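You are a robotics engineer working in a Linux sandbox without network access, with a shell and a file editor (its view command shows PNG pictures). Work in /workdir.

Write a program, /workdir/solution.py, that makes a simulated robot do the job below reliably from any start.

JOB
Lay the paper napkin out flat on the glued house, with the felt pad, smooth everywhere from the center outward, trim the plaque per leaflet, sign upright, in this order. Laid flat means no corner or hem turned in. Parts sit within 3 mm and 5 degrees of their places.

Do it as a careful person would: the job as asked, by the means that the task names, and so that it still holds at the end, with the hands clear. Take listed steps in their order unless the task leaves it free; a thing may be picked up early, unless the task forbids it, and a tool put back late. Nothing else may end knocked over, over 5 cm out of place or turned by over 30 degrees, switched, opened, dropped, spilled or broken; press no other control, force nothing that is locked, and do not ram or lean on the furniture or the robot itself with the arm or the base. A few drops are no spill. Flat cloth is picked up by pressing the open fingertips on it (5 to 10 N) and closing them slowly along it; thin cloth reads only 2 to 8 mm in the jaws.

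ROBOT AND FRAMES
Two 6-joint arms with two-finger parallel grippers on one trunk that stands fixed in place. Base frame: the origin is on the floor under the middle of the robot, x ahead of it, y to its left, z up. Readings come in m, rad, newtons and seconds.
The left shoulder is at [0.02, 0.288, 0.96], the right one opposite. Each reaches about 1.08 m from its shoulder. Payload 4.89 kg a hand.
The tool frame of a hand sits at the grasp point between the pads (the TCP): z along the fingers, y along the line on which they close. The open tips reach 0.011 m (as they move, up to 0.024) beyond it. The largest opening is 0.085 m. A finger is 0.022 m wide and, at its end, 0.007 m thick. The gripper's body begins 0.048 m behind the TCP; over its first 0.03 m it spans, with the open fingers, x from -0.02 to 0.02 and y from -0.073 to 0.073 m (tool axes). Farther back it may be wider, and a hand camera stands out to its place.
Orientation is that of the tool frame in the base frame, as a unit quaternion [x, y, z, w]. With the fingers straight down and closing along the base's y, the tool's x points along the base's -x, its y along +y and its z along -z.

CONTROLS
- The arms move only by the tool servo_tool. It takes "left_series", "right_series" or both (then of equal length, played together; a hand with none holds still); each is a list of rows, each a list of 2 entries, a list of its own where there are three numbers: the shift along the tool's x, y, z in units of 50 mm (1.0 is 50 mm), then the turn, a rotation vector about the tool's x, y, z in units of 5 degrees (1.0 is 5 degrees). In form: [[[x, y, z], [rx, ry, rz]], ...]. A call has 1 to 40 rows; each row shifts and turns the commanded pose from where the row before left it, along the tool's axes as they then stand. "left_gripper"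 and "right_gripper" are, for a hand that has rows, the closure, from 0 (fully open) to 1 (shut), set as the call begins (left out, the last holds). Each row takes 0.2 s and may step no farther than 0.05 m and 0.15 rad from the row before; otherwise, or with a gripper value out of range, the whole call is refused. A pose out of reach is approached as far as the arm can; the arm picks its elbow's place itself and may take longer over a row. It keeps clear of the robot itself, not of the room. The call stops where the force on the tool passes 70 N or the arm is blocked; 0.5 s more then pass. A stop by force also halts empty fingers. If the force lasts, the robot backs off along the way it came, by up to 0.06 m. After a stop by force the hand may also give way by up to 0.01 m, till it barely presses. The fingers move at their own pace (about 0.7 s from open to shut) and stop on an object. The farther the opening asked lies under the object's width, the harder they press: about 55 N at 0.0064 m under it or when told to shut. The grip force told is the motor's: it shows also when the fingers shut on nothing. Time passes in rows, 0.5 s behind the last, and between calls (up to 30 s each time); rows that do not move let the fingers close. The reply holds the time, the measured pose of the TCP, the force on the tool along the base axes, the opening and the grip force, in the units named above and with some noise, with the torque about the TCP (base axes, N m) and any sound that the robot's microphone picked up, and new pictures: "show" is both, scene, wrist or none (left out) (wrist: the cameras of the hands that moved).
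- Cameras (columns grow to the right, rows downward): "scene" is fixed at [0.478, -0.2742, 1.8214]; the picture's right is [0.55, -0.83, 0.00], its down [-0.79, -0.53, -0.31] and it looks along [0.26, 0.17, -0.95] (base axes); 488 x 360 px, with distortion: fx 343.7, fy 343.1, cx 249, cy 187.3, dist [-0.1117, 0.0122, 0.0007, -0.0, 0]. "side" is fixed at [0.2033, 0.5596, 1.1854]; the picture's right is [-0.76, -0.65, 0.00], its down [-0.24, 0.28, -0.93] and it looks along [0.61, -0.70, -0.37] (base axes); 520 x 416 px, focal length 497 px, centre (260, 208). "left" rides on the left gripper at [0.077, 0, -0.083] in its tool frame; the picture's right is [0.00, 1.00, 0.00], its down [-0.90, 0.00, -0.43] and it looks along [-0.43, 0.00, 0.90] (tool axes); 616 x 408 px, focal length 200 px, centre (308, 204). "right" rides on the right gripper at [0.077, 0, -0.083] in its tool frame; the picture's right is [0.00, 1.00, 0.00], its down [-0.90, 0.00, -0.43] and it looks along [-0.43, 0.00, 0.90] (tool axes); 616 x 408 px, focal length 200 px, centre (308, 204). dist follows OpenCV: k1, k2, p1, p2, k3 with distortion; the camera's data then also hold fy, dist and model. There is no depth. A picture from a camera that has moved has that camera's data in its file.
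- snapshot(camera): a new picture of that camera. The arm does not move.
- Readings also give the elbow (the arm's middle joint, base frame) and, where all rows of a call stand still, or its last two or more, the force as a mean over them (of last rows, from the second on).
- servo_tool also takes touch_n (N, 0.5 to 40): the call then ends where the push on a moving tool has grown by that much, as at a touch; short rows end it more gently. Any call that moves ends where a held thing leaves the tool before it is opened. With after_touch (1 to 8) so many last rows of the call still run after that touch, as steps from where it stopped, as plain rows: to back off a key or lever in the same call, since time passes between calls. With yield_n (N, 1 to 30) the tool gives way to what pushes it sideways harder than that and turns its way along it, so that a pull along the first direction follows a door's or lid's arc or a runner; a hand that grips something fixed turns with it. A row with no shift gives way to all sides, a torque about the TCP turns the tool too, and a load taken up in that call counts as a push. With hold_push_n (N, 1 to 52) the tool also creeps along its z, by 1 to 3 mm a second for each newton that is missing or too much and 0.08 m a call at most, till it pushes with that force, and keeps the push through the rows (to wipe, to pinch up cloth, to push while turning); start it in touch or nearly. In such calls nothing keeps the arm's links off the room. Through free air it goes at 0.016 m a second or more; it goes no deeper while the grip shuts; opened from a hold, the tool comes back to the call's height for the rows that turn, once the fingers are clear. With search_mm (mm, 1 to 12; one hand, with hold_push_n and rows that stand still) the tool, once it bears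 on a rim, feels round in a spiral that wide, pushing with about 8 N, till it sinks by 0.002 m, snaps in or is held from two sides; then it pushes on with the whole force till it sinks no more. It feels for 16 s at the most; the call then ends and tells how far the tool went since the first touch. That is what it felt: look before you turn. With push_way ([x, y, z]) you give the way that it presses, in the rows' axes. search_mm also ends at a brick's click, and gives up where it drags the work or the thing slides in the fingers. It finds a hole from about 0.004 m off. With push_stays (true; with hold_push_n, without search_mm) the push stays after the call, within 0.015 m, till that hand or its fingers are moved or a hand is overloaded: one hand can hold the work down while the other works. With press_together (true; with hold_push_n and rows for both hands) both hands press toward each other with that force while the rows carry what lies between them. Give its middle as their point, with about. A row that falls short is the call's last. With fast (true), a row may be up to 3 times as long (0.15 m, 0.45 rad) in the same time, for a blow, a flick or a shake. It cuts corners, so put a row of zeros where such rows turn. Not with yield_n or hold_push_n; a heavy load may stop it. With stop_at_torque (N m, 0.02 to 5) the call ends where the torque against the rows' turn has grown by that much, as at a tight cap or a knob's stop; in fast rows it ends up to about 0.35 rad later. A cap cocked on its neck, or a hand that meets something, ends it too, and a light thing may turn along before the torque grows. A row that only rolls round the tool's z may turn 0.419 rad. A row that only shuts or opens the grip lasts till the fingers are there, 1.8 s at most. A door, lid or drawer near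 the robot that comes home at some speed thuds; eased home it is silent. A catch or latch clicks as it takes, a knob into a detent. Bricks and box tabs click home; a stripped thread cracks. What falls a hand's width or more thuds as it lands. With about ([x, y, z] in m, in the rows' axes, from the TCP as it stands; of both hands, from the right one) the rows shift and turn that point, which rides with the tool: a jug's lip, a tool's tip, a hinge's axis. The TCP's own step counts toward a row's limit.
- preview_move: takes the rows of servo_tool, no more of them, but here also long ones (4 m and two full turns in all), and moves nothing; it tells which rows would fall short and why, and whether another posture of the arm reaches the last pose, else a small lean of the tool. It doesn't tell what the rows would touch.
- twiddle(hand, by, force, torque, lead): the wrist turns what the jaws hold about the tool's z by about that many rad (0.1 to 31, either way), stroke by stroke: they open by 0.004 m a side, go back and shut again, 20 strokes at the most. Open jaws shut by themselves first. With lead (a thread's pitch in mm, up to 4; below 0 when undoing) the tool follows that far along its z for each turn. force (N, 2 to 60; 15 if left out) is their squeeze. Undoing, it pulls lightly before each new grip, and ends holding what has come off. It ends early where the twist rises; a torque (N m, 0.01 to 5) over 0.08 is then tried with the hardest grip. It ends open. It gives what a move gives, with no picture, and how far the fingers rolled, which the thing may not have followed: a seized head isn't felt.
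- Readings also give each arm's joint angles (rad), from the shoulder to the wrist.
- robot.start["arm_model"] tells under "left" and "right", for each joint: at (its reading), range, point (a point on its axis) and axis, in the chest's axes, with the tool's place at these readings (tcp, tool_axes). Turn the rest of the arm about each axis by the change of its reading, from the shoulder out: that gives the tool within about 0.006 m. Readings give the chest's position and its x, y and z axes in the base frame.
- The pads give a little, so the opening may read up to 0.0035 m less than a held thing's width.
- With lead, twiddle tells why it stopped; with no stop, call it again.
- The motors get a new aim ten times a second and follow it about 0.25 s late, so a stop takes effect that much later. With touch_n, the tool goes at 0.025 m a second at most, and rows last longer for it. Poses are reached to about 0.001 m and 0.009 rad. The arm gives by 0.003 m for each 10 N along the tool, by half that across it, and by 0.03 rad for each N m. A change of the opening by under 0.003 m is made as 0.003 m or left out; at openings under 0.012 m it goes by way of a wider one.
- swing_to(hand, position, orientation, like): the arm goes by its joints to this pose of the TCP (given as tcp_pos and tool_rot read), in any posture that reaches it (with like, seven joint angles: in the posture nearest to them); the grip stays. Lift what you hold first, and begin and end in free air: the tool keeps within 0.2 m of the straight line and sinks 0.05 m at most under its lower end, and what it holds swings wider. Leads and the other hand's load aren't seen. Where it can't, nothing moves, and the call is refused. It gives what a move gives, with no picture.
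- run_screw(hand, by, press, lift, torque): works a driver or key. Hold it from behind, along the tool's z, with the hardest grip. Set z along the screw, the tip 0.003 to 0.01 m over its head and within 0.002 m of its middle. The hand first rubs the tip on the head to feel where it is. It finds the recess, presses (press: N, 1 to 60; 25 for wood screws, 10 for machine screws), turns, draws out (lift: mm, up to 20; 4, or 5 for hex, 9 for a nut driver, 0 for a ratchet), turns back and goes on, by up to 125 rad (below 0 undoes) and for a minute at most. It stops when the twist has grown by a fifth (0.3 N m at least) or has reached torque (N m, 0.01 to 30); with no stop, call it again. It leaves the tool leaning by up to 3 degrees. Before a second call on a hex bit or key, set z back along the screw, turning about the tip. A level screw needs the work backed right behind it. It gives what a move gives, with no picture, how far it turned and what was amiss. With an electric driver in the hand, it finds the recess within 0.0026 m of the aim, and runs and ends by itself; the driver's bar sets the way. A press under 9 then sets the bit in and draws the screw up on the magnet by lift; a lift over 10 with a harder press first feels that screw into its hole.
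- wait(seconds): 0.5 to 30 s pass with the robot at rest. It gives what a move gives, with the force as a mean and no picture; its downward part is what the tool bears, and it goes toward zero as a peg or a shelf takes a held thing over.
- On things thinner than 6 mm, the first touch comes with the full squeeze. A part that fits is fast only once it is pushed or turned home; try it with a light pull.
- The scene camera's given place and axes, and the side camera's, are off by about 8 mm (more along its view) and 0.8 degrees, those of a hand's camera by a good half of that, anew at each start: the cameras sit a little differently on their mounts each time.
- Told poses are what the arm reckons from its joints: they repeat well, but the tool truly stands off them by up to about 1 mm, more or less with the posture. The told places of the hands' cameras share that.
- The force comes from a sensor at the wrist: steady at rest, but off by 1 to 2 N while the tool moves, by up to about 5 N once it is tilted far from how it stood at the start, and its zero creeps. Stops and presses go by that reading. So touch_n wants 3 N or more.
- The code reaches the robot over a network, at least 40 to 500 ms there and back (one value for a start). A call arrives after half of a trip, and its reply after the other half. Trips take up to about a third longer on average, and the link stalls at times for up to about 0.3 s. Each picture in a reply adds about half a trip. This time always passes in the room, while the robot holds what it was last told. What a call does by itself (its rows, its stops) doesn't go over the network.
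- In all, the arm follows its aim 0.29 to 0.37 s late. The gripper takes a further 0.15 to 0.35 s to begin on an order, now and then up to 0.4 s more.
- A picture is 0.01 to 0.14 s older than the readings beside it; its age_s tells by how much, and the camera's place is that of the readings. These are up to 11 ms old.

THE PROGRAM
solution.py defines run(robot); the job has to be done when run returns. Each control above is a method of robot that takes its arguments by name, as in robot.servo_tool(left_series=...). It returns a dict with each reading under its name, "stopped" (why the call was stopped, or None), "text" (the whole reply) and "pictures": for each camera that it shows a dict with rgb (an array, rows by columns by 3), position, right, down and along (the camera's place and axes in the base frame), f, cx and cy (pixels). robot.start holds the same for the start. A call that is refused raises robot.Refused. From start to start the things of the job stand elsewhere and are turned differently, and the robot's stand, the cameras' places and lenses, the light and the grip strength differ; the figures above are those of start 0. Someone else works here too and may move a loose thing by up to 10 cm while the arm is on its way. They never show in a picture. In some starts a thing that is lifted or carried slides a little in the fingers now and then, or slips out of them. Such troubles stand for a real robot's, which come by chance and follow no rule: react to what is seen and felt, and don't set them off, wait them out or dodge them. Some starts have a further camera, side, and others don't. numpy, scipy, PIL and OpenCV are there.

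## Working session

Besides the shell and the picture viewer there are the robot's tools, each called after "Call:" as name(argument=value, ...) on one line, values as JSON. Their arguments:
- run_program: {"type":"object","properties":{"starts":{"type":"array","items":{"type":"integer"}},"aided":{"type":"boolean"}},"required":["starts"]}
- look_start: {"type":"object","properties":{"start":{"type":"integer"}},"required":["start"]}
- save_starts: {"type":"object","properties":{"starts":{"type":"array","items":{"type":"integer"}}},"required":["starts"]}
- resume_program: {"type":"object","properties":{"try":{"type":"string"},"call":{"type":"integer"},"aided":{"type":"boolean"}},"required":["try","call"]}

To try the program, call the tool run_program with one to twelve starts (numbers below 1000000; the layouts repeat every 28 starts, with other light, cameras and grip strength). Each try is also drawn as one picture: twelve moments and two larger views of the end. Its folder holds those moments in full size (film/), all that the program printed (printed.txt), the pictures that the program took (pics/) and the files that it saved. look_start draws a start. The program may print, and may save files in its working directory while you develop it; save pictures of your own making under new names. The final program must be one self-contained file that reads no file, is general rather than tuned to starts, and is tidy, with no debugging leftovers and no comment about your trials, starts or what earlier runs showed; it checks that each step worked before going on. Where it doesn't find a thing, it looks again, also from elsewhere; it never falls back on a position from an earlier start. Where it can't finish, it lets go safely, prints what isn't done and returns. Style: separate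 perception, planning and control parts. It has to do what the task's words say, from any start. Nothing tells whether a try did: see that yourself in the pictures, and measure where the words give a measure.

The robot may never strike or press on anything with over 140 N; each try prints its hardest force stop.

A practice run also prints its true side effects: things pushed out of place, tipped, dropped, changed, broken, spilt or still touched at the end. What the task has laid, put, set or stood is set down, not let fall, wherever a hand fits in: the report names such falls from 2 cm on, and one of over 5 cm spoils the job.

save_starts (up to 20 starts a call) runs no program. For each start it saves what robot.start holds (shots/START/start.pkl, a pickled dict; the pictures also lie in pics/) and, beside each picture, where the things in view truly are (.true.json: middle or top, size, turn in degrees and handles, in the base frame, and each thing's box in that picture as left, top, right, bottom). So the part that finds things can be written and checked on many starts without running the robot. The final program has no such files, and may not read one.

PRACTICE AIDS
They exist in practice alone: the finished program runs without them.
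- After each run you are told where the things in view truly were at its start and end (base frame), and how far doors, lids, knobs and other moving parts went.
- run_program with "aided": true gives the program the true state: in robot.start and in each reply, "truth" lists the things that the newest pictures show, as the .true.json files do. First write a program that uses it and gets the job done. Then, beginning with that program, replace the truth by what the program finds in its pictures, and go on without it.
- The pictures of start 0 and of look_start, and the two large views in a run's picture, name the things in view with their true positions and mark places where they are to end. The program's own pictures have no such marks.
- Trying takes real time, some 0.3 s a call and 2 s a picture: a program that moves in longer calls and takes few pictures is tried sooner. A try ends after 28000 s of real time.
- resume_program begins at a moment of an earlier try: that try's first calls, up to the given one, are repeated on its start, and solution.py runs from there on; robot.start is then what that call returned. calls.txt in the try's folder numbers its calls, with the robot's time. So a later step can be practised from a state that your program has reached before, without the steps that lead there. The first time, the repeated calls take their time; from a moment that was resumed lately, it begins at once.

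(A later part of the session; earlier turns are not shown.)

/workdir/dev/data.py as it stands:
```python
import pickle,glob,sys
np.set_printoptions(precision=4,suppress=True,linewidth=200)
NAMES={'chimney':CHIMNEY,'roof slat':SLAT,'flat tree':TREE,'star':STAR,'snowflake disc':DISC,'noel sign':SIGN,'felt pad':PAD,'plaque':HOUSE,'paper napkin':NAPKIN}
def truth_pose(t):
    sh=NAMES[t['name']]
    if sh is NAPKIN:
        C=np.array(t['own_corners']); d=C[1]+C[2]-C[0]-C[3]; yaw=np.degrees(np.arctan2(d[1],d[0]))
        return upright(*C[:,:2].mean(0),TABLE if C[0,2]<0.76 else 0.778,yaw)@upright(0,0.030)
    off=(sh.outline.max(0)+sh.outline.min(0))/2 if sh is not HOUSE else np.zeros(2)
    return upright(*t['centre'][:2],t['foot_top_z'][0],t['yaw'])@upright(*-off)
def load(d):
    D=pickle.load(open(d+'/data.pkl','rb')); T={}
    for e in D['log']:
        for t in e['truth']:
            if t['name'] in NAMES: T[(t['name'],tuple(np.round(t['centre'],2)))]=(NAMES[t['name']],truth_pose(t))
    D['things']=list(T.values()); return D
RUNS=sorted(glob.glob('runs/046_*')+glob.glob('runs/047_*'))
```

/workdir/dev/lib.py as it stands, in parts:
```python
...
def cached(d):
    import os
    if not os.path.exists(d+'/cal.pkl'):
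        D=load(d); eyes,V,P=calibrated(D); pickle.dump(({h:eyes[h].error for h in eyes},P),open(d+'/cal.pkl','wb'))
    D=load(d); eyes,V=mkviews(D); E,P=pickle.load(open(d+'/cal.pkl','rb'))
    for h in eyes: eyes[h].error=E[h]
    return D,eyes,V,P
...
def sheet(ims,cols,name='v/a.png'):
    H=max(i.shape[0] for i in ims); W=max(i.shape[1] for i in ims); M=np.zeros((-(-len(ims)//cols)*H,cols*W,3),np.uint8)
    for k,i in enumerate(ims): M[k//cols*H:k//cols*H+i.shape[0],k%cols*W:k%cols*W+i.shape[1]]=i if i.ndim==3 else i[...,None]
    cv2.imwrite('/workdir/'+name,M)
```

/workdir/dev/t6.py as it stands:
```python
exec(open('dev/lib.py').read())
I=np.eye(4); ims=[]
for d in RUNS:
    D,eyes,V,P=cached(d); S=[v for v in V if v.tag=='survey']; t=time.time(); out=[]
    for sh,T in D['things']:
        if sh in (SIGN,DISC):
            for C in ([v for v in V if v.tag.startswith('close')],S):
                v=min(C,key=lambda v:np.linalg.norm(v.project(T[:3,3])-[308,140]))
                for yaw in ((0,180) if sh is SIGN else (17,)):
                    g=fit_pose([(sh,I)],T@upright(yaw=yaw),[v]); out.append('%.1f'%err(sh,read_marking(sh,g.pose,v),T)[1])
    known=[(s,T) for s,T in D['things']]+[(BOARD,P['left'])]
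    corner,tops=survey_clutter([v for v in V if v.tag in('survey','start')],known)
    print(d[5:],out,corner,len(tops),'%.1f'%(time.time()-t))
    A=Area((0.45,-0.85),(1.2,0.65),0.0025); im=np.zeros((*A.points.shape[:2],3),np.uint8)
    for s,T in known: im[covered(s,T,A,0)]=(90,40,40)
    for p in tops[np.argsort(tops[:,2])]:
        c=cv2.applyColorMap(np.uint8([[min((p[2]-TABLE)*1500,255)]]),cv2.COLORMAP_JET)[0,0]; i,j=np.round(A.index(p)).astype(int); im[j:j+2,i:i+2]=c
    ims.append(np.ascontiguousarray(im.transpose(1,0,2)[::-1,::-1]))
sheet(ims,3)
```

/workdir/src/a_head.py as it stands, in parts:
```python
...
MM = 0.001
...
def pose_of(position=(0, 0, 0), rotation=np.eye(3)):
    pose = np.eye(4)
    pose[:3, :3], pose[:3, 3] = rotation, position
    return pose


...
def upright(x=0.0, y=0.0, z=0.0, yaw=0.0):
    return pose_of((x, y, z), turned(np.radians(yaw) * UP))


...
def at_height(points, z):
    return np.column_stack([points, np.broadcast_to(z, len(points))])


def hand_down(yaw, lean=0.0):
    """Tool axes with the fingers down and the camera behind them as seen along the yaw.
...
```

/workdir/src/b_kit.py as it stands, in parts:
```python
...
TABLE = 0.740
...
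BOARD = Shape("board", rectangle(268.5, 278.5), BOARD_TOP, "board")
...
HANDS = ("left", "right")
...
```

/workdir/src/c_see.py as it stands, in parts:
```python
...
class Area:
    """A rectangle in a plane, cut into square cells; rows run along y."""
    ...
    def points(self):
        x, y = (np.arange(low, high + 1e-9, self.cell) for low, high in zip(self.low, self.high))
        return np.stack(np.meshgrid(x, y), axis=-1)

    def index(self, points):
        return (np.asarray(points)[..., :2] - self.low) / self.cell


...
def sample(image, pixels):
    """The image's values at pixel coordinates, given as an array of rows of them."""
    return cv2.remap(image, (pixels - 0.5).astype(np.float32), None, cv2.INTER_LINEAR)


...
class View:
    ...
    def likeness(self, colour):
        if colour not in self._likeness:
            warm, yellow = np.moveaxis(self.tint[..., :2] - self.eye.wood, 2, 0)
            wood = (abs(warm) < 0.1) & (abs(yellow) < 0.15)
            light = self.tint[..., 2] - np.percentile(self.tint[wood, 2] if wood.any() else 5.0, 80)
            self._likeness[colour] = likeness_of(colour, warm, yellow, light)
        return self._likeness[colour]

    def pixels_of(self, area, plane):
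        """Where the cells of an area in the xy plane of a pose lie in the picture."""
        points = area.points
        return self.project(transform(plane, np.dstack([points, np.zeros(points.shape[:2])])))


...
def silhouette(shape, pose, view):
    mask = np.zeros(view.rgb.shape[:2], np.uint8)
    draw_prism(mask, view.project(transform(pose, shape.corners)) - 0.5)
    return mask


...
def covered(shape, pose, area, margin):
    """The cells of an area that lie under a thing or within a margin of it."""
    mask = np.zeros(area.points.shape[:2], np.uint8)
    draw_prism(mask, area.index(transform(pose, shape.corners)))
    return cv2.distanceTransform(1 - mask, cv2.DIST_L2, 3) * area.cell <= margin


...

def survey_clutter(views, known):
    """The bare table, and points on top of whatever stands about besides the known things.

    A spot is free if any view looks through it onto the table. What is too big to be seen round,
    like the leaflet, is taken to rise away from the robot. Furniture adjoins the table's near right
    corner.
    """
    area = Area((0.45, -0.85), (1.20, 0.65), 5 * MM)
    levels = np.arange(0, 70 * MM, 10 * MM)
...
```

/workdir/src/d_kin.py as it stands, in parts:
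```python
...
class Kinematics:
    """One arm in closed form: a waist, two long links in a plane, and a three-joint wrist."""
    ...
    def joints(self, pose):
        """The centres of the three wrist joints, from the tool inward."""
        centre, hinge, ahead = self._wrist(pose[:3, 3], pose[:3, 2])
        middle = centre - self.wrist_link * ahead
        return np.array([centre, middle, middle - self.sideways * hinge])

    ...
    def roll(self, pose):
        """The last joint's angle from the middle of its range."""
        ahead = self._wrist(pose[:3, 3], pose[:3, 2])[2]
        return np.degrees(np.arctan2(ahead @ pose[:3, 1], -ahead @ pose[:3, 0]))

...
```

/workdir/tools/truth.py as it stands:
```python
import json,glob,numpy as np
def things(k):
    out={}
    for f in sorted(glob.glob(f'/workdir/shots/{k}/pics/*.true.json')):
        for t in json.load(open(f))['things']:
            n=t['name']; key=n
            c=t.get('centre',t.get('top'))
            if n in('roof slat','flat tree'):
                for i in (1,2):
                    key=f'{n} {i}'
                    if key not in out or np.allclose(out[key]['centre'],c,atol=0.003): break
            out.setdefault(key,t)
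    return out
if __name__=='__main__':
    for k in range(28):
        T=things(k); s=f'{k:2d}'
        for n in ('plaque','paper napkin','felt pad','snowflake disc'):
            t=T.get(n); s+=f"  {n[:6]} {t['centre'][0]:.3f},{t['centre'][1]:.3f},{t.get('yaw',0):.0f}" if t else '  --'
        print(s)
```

View /workdir/start0/pics/000_side.png

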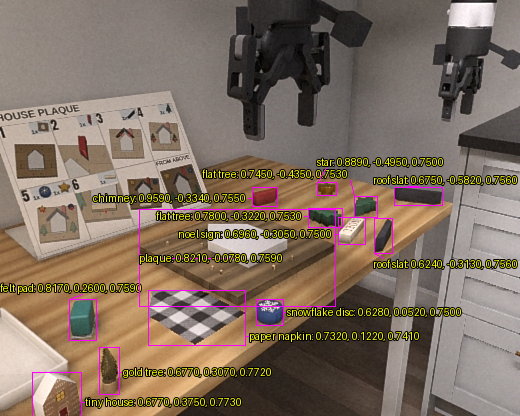

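View /workdir/v/leaflet.png

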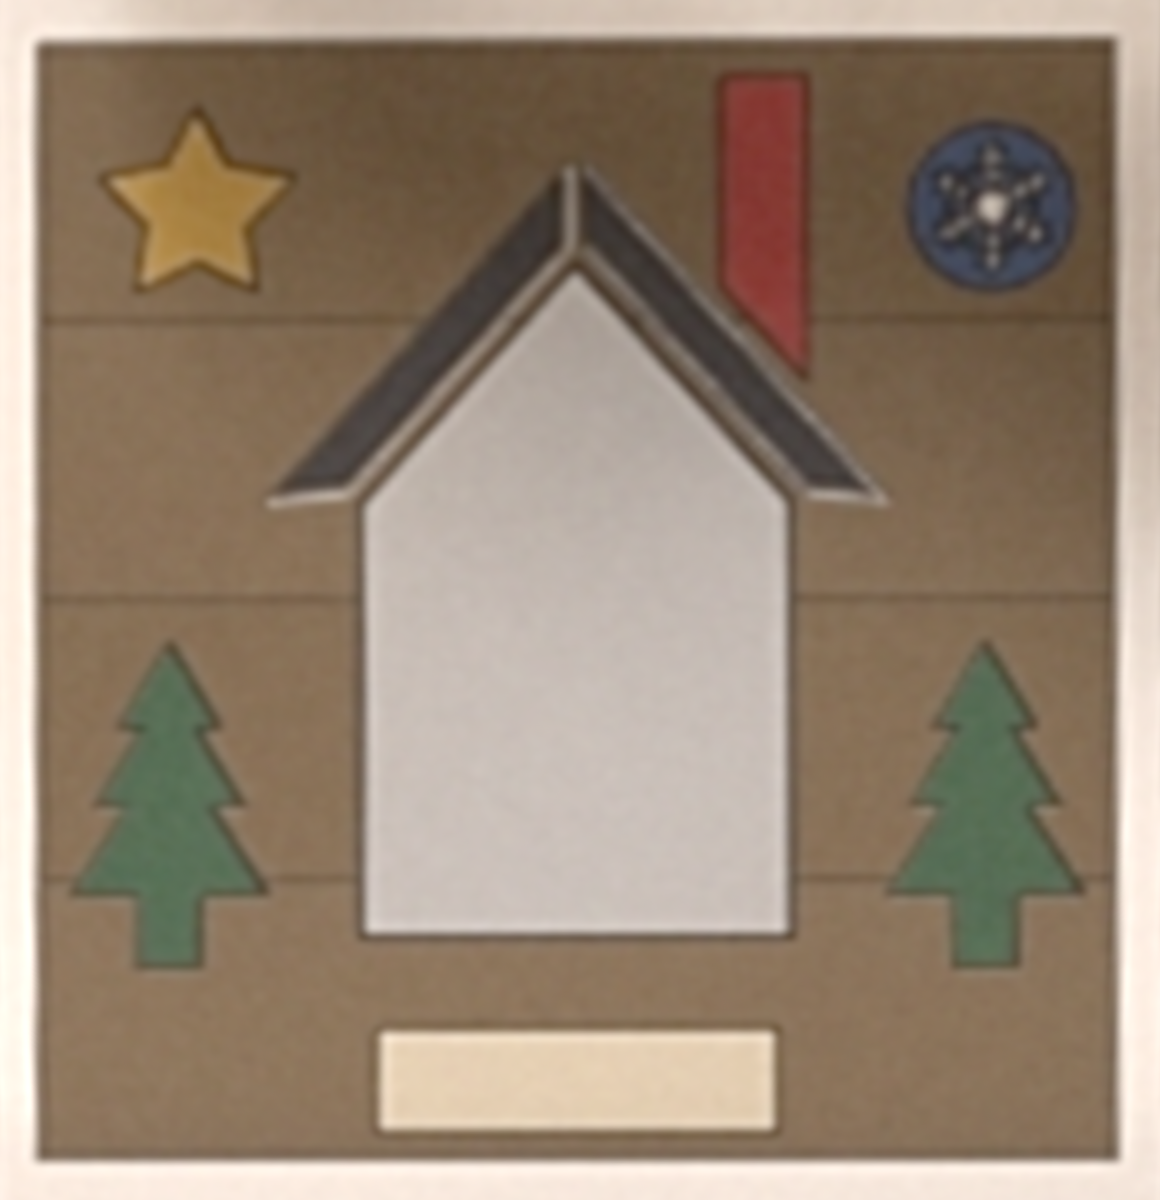

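```bash
cd /workdir && python3 dev/t6.py; python3 - <<'E'
import sys; sys.path.insert(0,'tools')
from truth import things
for k in range(28):
    T=things(k); s=f'{k:2d}'
    for n,t in T.items():
        if n in('glued house','paper napkin'): continue
        s+=f" {n[:2]+n[-1]}{t['centre'][0]*100:.0f},{t['centre'][1]*100:.0f},{t.get('yaw',0):.0f}"
    print(s)
E
```

```text
046_start0 ['-0.4', '-0.6', '0.3', '0.3', '0.3', '0.3'] [ 0.575 -0.63 ] 6679 0.4
046_start2 ['0.0', '-0.2', '-0.1', '-0.1', '0.0', '0.0'] [ 0.505 -0.535] 7246 0.4
047_start35 ['0.1', '-0.1', '0.3', '0.3', '0.1', '0.1'] [ 0.545 -0.635] 8295 0.4
047_start37 ['0.0', '0.3', '0.2', '0.2', '-0.0', '-0.0'] [ 0.58  -0.535] 6457 0.4
047_start38 ['-0.1', '0.3', '0.1', '0.1', '-0.2', '-0.2'] [ 0.54  -0.535] 6932 0.4
047_start42 ['0.3', '0.3', '0.4', '0.4', '0.1', '0.1'] [ 0.595 -0.585] 8071 0.4
047_start43 ['0.1', '0.5', '-0.4', '-0.4', '179.7', '179.7'] [ 0.6   -0.585] 7470 0.4
047_start49 ['0.3', '0.4', '0.2', '0.2', '0.3', '0.3'] [ 0.545 -0.535] 7078 0.4
047_start59 ['0.2', '0.4', '0.4', '0.4', '0.5', '0.5'] [ 0.595 -0.535] 6591 0.4
047_start69 ['0.4', '0.2', '-0.1', '-0.1', '-0.4', '-0.4'] [ 0.6   -0.535] 6889 0.4
 0 fed82,26,142 ple82,-8,-92 ro162,-31,-74 ro268,-58,-158 chy96,-33,-16 fl178,-32,-85 fl274,-44,5 str89,-50,-143 snc63,5,174 non70,-30,103 goe68,31,-180 tie68,38,-84
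 1 fed86,27,-132 ple80,-0,-95 ro187,-26,80 ro272,-48,167 chy64,-36,-8 fl177,-24,-72 fl273,-35,28 str67,-21,-96 snc72,31,-100 non95,-40,171 goe68,41,180 tie68,48,-84
 2 fed90,28,34 ple86,2,2 ro168,-9,-69 ro281,-24,-81 chy80,-34,107 fl171,-22,178 fl299,-26,-16 str86,-42,-19 snc62,19,-41 non69,-43,131 goe68,41,-180
 3 fed90,37,14 ple78,1,-89 ro183,-33,160 ro272,-40,-58 chy67,-19,4 fl177,-22,-179 fl293,-20,-35 str84,-43,75 snc64,36,94 non68,-49,178 goe68,41,180
 4 fed80,33,149 ple81,-0,-91 ro164,-24,111 ro280,-45,-83 chy68,-47,59 fl193,-21,-66 fl289,-33,125 str69,-37,-150 snc66,34,-132 non75,-26,-117
 5 fed85,35,143 ple76,1,-92 ro163,-21,-87 ro278,-46,-169 chy71,-35,-44 fl177,-19,-178 fl288,-36,95 str88,-20,-171 snc73,33,167 non69,-20,-87 goe68,41,180 tie68,48,-84
 6 fed87,22,81 ple79,2,-91 ro171,-26,-85 ro268,-41,-92 chy84,-45,-145 fl182,-19,85 fl263,-36,178 str99,-17,5 snc82,32,162 non93,-37,-169 goe68,41,180
 7 fed82,24,-115 ple83,-11,2 ro169,-45,78 ro277,-59,-19 chy77,-50,-123 fl192,-35,-61 fl280,-42,94 str83,-33,-174 snc72,22,92 non74,-33,-93 goe73,31,-180 tie73,38,-84
 8 fed79,36,-101 ple79,0,-90 ro194,-25,132 ro287,-41,-168 chy72,-30,-180 fl177,-20,175 fl278,-30,-1 str65,-29,-20 snc91,20,-117 non68,-18,-20 goe68,41,180 tie68,48,-84
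 9 fed76,32,109 ple85,-0,176 ro167,-21,-166 ro269,-30,141 chy88,-44,113 fl179,-23,-167 fl296,-32,-169 str93,-23,-90 snc67,33,-127 non66,3,-73 goe68,41,180 tie68,48,-84
10 fed86,24,-116 ple83,-1,86 ro177,-26,70 ro268,-46,-169 chy74,-38,-91 fl188,-28,-75 fl286,-44,-122 str66,-36,80 snc64,30,93 non69,-25,-94 goe68,41,180
11 fed90,30,-116 ple79,-4,-89 ro164,-28,-102 ro290,-45,148 chy68,-51,-179 fl177,-26,-176 fl288,-25,-179 str64,-42,-101 snc66,28,-62 non71,-35,95 goe68,36,180 tie68,42,-84
12 fed86,34,-152 ple80,0,-94 ro181,-45,177 ro270,-43,95 chy92,-20,-41 fl194,-33,-157 fl279,-25,-139 str61,-23,132 snc74,31,162 non70,-22,101 goe68,41,180 tie68,48,-84
13 fed67,34,-82 ple78,1,-86 ro164,-25,-80 ro292,-35,154 chy80,-35,78 fl179,-22,-169 fl268,-48,-99 str91,-27,-108 snc62,24,60 non71,-25,-97 goe68,41,180 tie68,48,-84
14 fed89,32,139 ple84,-3,-88 ro169,-27,-79 ro282,-45,-75 chy94,-28,137 fl181,-29,170 fl297,-48,124 str93,-37,-28 snc79,31,162 non74,-25,86 goe73,36,-180 tie73,42,-84 fae72,53,-90 why89,48,-90
15 fed95,25,-100 ple86,-4,-90 ro192,-25,162 ro269,-35,-89 chy87,-50,178 fl175,-36,-1 fl290,-33,83 str80,-24,-163 snc74,27,-21 non77,-54,-13 goe73,36,180 tie73,42,-84
16 fed78,35,2 ple79,2,-90 ro163,-18,91 ro264,-34,-80 chy71,-47,84 fl184,-24,-54 fl284,-39,-154 str72,-30,171 snc65,34,54 non69,-20,-65 goe68,41,180
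17 fed83,25,36 ple77,-3,-86 ro171,-25,-112 ro273,-51,154 chy66,-41,-56 fl182,-26,-63 fl275,-40,14 str90,-40,70 snc76,26,-127 non91,-26,-100 goe68,36,180 tie68,42,-84
18 fed90,24,82 ple79,0,-92 ro183,-40,-76 ro267,-38,87 chy65,-22,22 fl184,-20,-179 fl274,-33,175 str73,-43,-38 snc79,31,-27 non70,-22,-88
19 fed91,24,-81 ple82,0,-89 ro164,-22,-93 ro267,-36,-64 chy76,-29,-68 fl191,-37,-95 fl268,-48,105 str72,-21,10 snc71,33,-77 non87,-24,-44 goe68,41,180
20 fed90,33,151 ple82,1,-90 ro165,-23,-97 ro280,-47,31 chy78,-22,123 fl187,-22,30 fl286,-36,-121 str73,-36,-21 snc68,35,-62 non70,-24,-80 goe68,41,180
21 fed74,33,95 ple80,1,85 ro165,-22,-89 ro261,-24,88 chy73,-38,113 fl177,-21,-3 fl292,-34,146 str87,-24,176 snc67,32,97 non70,-22,-85 goe68,41,180 tie68,48,-84
22 fed63,21,104 ple78,1,-90 ro183,-39,14 ro280,-24,-89 chy89,-32,110 fl190,-20,147 fl267,-45,-109 str81,-47,-57 snc70,32,-5 non71,-20,175 goe68,41,180 tie68,48,-84
23 fed89,23,-131 ple80,-0,-85 ro164,-23,-97 ro279,-44,-64 chy91,-27,-162 fl177,-24,-174 fl266,-35,-1 str78,-33,69 snc72,31,142 non70,-24,-85 goe68,41,180 tie68,48,-84
24 fed86,28,92 ple78,-4,-85 ro166,-26,-90 ro271,-38,-160 chy65,-48,3 fl174,-28,106 fl291,-28,-114 str90,-37,54 snc73,30,67 non77,-49,-103 goe68,36,180 tie68,42,-84
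25 fed72,28,-121 ple85,-4,-90 ro166,-18,-81 ro296,-28,-161 chy84,-48,150 fl176,-23,101 fl287,-36,-62 str68,-43,2 snc65,29,11 non74,-32,-6 goe68,36,180
26 fed93,18,16 ple82,-1,-88 ro164,-6,-104 ro270,-20,174 chy80,-39,-137 fl193,-20,-95 fl273,-48,88 str83,-24,-151 snc68,34,-68 non72,-28,-4 goe68,41,180
27 fed89,34,57 ple80,-0,-95 ro168,-46,-161 ro275,-37,0 chy88,-22,161 fl178,-23,-2 fl283,-44,-176 str63,-24,-8 snc78,36,-49 non71,-26,-102 goe68,41,180 tie68,48,-84
```

```bash
cd /workdir && python3 - <<'E'
exec(open('dev/lib.py').read())
D=load(RUNS[0]); S=D['start']
for h in HANDS:
    k=Kinematics(S['arm_model'][h],np.array(S['chest position'])); print(h,k.shoulder,k.links,k.sideways,k.wrist_link,k.tool_length,k.roll_limit)
print(np.degrees(S['arm_model']['left']['range']).round())
print(S.keys())
for yaw in (0,90,170,-170): print(yaw,k.roll(pose_of((0.85,0,0.8),hand_down(yaw))))
print(k.joints(pose_of((0.8,-0.06,0.795),hand_down(-90,-62))))
E
cat runs/047_start35/printed.txt | head; ls runs/047_start35; nproc
```

```text
left [0.06   0.42   0.9601] [np.float64(0.4249596903972664), np.float64(0.39201921610495655)] -0.13411449 0.09997351 0.242054 175.00021824019274
right [ 0.06   -0.42    0.9601] [np.float64(0.42500513059408523), np.float64(0.3920689582389111)] 0.13399814 0.09999714999999998 0.24197965999999999 175.00021824019274
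[[-170.  170.]
 [ -95.  112.]
 [   0.    0.]
 [   2.  164.]
 [ -66.  273.]
 [-170.  170.]
 [-175.  175.]]
dict_keys(['stopped', 'text', 'clock', 'left_tcp_pos', 'left_tool_rot', 'left_ft_force', 'left_wrist_torque', 'left_width', 'left_finger_force', 'left_joint angles', 'left_elbow', 'right_tcp_pos', 'right_tool_rot', 'right_ft_force', 'right_wrist_torque', 'right_width', 'right_finger_force', 'right_joint angles', 'right_elbow', 'chest position', 'chest axes', 'truth', 'arm_model'])
0 19.383683849912178
90 -70.61631615008783
170 -150.61631615008784
-170 -170.6163161500878
[[ 0.8    -0.2737  0.9086]
 [ 0.7001 -0.2753  0.9055]
 [ 0.7023 -0.4093  0.9055]]
cal.pkl
calls.txt
data.pkl
film
film.png
pics
printed.txt
solution.py
2
```

```bash
cd /workdir && python3 - <<'E'
exec(open('dev/lib.py').read())
ims=[]
for d in (RUNS[0],RUNS[6]):
    D,eyes,V,P=cached(d)
    S=[v for v in V if v.tag=='survey']
    for v in (S[1],S[2],S[4]): ims.append(v.rgb[...,::-1].astype(np.uint8))
sheet(ims,3)
E
```

```text
(no output)
```

View /workdir/v/a.png

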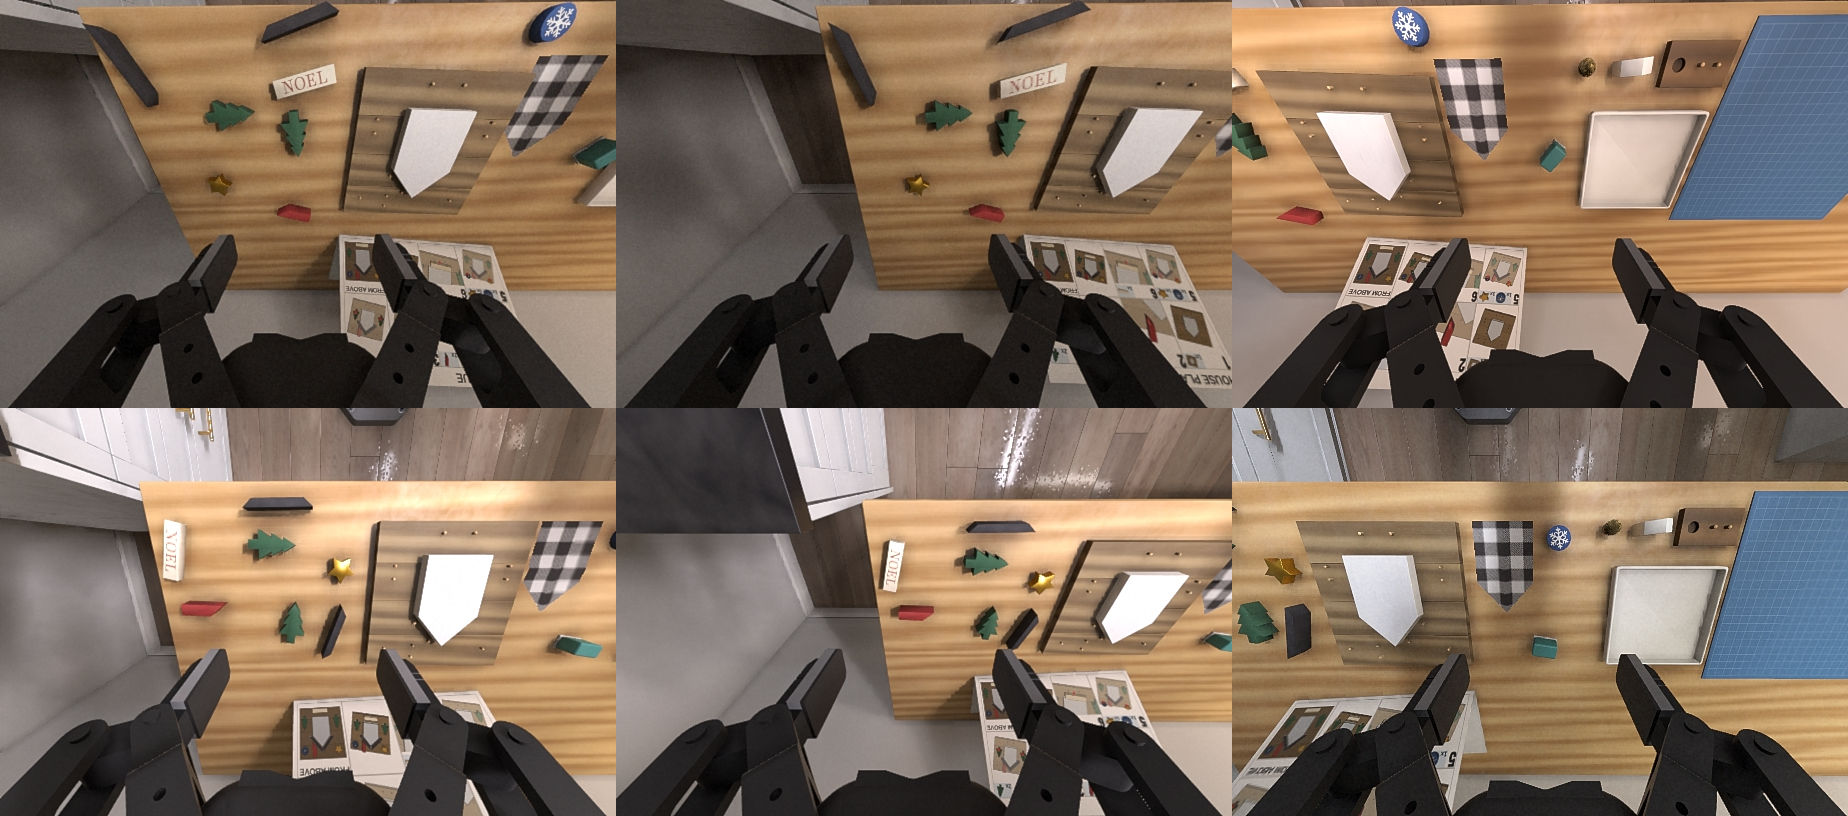

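```bash
cd /workdir && python3 - <<'E'
exec(open('dev/lib.py').read())
ims=[]
A=Area((0.45,-0.80),(0.80,-0.40),0.001)
for d in RUNS:
    D,eyes,V,P=cached(d)
    S=[v for v in V if v.tag=='survey']
    im=np.mean([sample(v.rgb,v.pixels_of(A,upright(z=0.91))) for v in S[:3]],0)
    im=np.ascontiguousarray((im/im.max()*400).clip(0,255).astype(np.uint8)[...,::-1])
    for x in (0.5,0.6,0.7): cv2.line(im,(int((x-0.45)*1000),0),(int((x-0.45)*1000),400),(0,255,0),1)
    for y in (-0.7,-0.6,-0.5): cv2.line(im,(0,int((y+0.8)*1000)),(400,int((y+0.8)*1000)),(0,255,0),1)
    ims.append(im)
sheet(ims,5)
E
```

```text
(no output)
```

View /workdir/v/a.png

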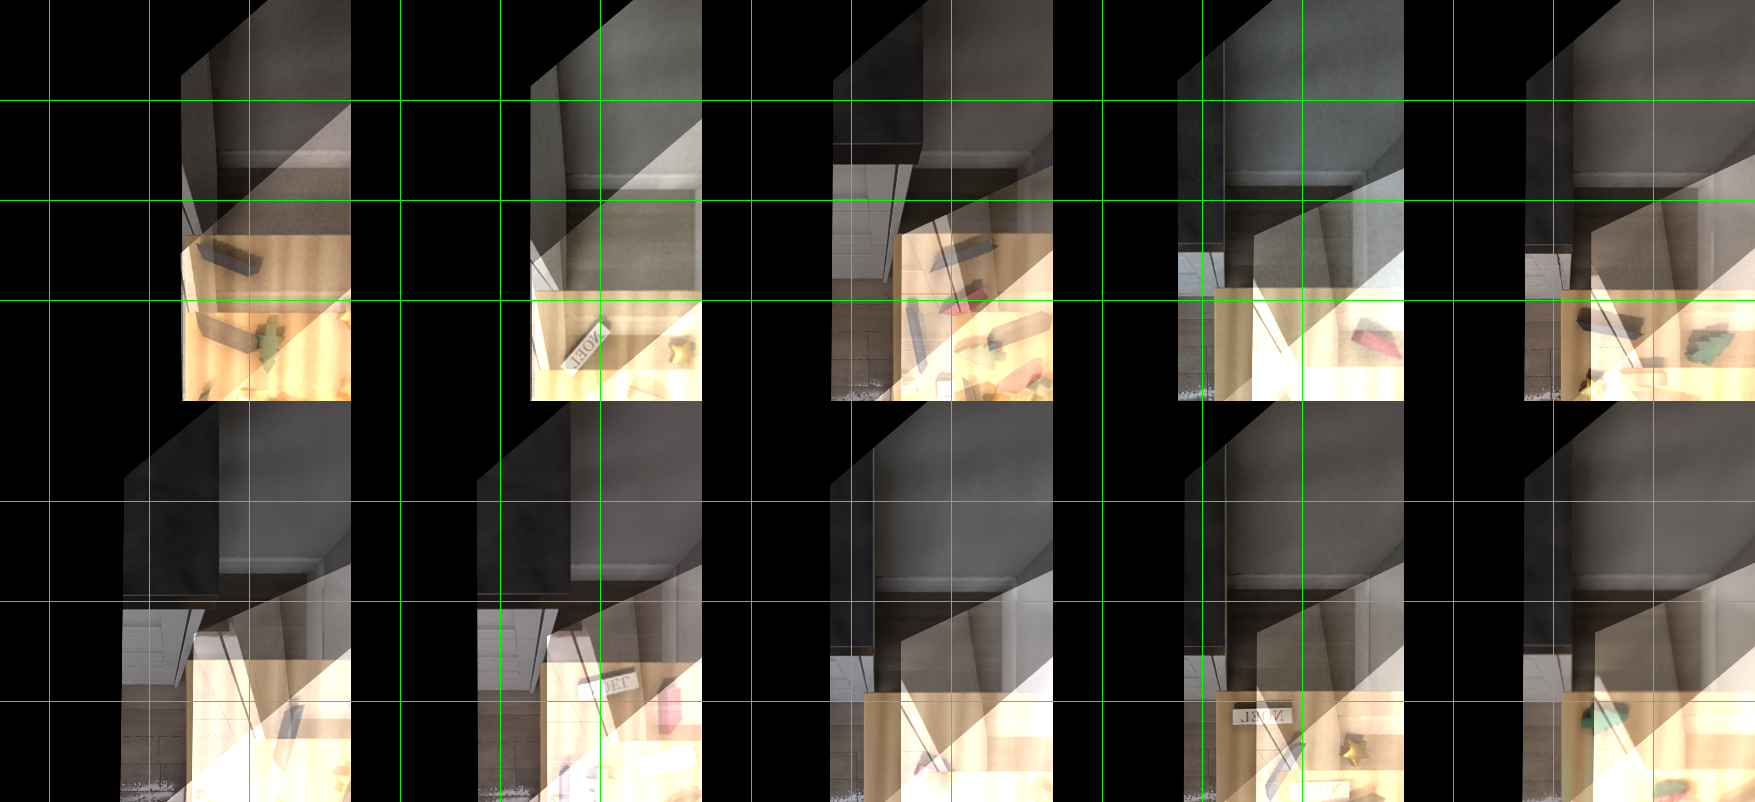

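```bash
cd /workdir && python3 - <<'E'
s=open('src/c_see.py').read()
i=s.index('def survey_clutter')
s=s[:i]+'''def survey_clutter(views, known, plaque):
    """Points on top of whatever stands about besides the known things, and points of bare table.

    A spot is free if any view looks through it onto the table. The leaflet behind the plaque is too
    big to be seen round and is taken to lean back. A cabinet adjoins the table's near right corner.
    """
    area = Area((0.48, -0.85), (1.20, 0.65), 5 * MM)
    levels = np.arange(0, 70 * MM, 10 * MM)
    shown, bare = np.zeros((2, len(levels), *area.points.shape[:2]))
    for view in views:
        clear = view.clear(6)
        for shape, pose in known:
            clear &= 1 - cv2.dilate(silhouette(shape, pose, view), np.ones((9, 9), np.uint8))
        wood = cv2.erode(view.likeness("table"), np.ones((3, 3), np.uint8)) * clear
        for level, z in enumerate(levels):
            pixels = view.pixels_of(area, upright(z=TABLE + z))
            shown[level] += sample(clear, pixels) > 0
            bare[level] += sample(wood, pixels) > 0.5
    x, y = np.moveaxis(area.points, 2, 0)
    front = x[0, first_rise(bare[0], shown[0], abs(y) < 0.45, axis=0)]
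    end = y[first_rise(bare[0], shown[0], (x > front) & (x < 1.0), axis=1), 0]
    top = (x > front + 0.012) & (y > end + 0.012)
    solid = np.logical_and.accumulate((shown > 0) & (bare == 0), axis=0) & top
    solid &= ndimage.binary_opening(solid[0], np.ones((2, 2)))
    solid &= ndimage.binary_dilation(solid[3], iterations=4)
    heights = solid.sum(0) * 12 * MM
    behind = (x > plaque[0, 3] + 0.13) & (abs(y - plaque[1, 3]) < 0.3)
    leaflet = ndimage.binary_opening(solid[2] & behind, np.ones((5, 3)))
    depth = area.cell * np.cumsum(np.logical_or.accumulate(leaflet, axis=1), axis=1)
    heights = np.maximum(heights, 1.5 * depth)
    heights[(x < front + 0.03) & (y < end - 0.01)] = 0.175
    standing = (heights > 0) & (heights < 0.25)
    free = top & (bare[0] > 0) & (ndimage.distance_transform_edt(top) * area.cell > 0.05)
    return at_height(area.points[standing], TABLE + heights[standing]), area.points[free]


def first_rise(bare, shown, within, axis):
    """The first column or row of a map at which the table's top begins."""
    share = (bare * within).sum(axis) / np.maximum((shown * within).sum(axis), 40)
    return np.argmax(ndimage.minimum_filter1d(share, 3) > 0.7 * np.percentile(share, 85)) - 1
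'''
open('src/c_see.py','w').write(s)
E
cat > dev/t6.py <<'E'
exec(open('dev/lib.py').read())
I=np.eye(4); ims=[]
for d in RUNS:
    D,eyes,V,P=cached(d); t=time.time()
    known=[(s,T) for s,T in D['things']]+[(BOARD,P['left'])]
    tops,free=survey_clutter([v for v in V if v.tag in('survey','start')],known,P['left'])
    print(d[5:],free.min(0)-0.062,len(tops),'%.1f'%(time.time()-t))
    A=Area((0.45,-0.85),(1.2,0.65),0.003); im=np.zeros((*A.points.shape[:2],3),np.uint8)
    for p in free: i,j=np.round(A.index(p)).astype(int); im[j:j+2,i:i+2]=40
    for s,T in known: im[covered(s,T,A,0)]=(130,90,90)
    for p in tops[np.argsort(tops[:,2])]:
        c=cv2.applyColorMap(np.uint8([[min((p[2]-TABLE)*1500,255)]]),cv2.COLORMAP_JET)[0,0]; i,j=np.round(A.index(p)).astype(int); im[j:j+2,i:i+2]=c
    ims.append(np.ascontiguousarray(im.transpose(1,0,2)[::-1,::-1]))
sheet(ims,3)
E
python3 dev/t6.py
```

```text
046_start0 [ 0.598 -0.622] 7271 0.3
046_start2 [ 0.608 -0.522] 6538 0.3
047_start35 [ 0.658 -0.622] 7733 0.3
047_start37 [ 0.608 -0.527] 6451 0.3
047_start38 [ 0.608 -0.527] 6574 0.3
047_start42 [ 0.658 -0.572] 7656 0.3
047_start43 [ 0.658 -0.577] 6828 0.3
047_start49 [ 0.608 -0.522] 6642 0.3
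047_start59 [ 0.608 -0.522] 6228 0.2
047_start69 [ 0.608 -0.527] 6620 0.2
```

View /workdir/v/a.png

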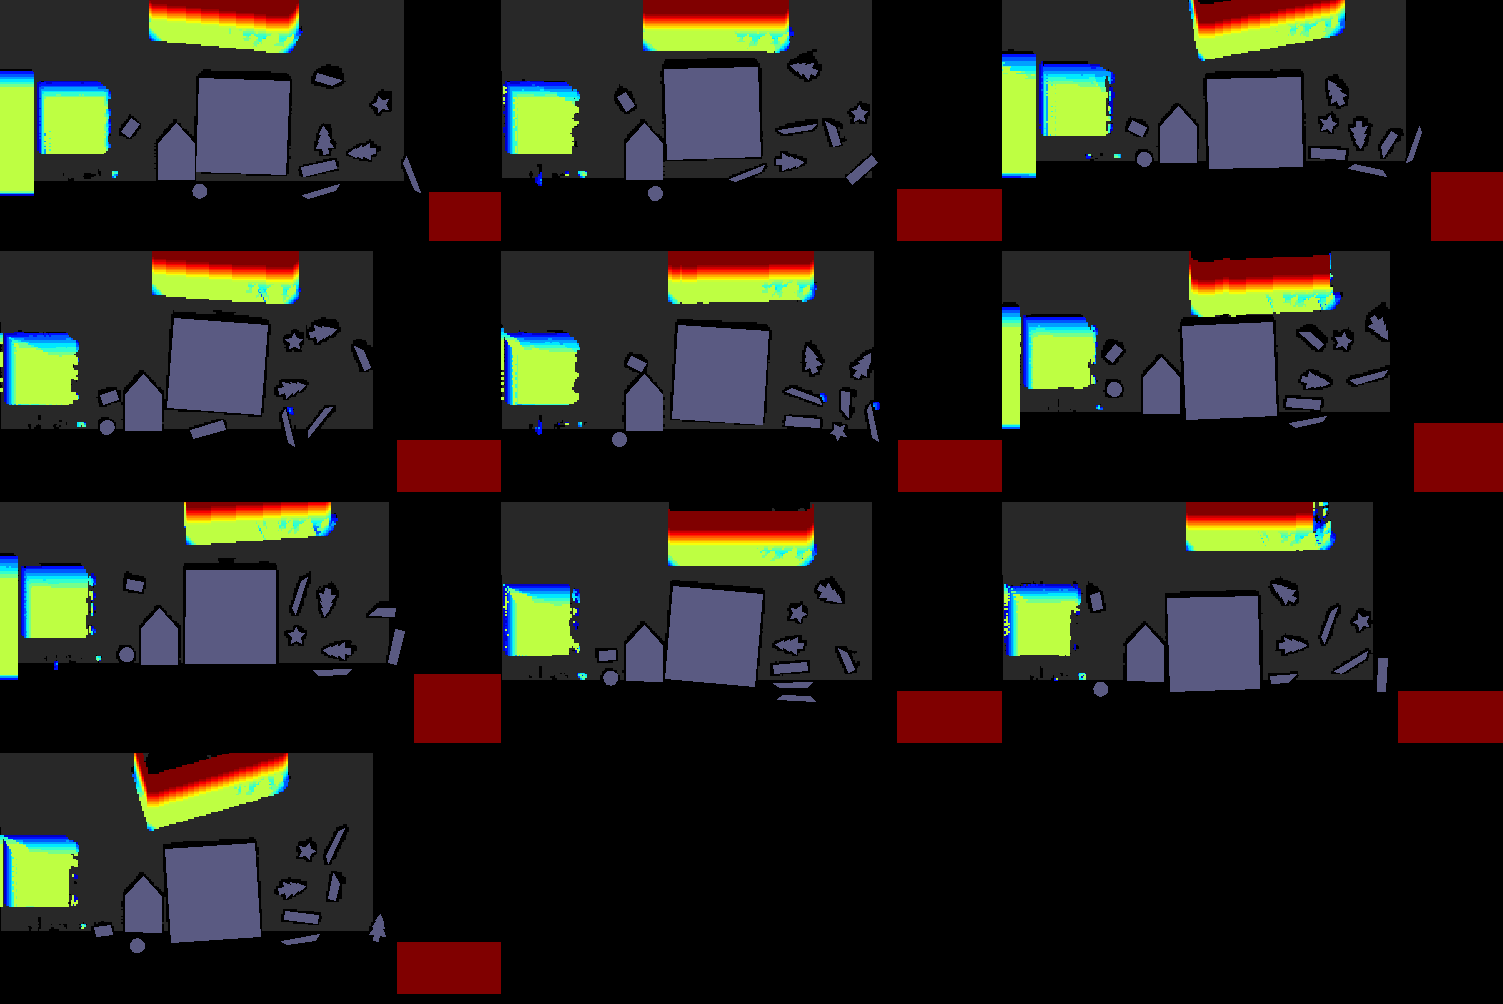

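```bash
cd /workdir && python3 - <<'E'
s=open('src/c_see.py').read()
a=s.index("    solid = np.logical_and.accumulate((shown > 0)"); b=s.index("    heights[(x < front")
s=s[:a]+'''    solid = np.logical_and.accumulate(shown > 4 * bare, axis=0) & top
    for shape, pose in known:
        solid &= ~covered(shape, pose, area, 12 * MM)
    solid &= ndimage.binary_opening(solid[0], np.ones((2, 2)))
    standing = ndimage.binary_dilation(solid[2], iterations=2)
    behind = (x > plaque[0, 3] + 0.13) & (abs(y - plaque[1, 3]) < 0.3)
    leaflet = np.logical_or.accumulate(ndimage.binary_opening(solid[2] & behind, np.ones((5, 3))), 1)
    heights = np.where(behind, 1.5 * area.cell * np.cumsum(leaflet, axis=1), 70 * MM * standing)
'''+s[b:]
s=s.replace("levels = np.arange(0, 70 * MM, 10 * MM)","levels = np.array([0, 10, 20]) * MM")
open('src/c_see.py','w').write(s)
E
python3 dev/t6.py >/dev/null
```

```text
(no output)
```

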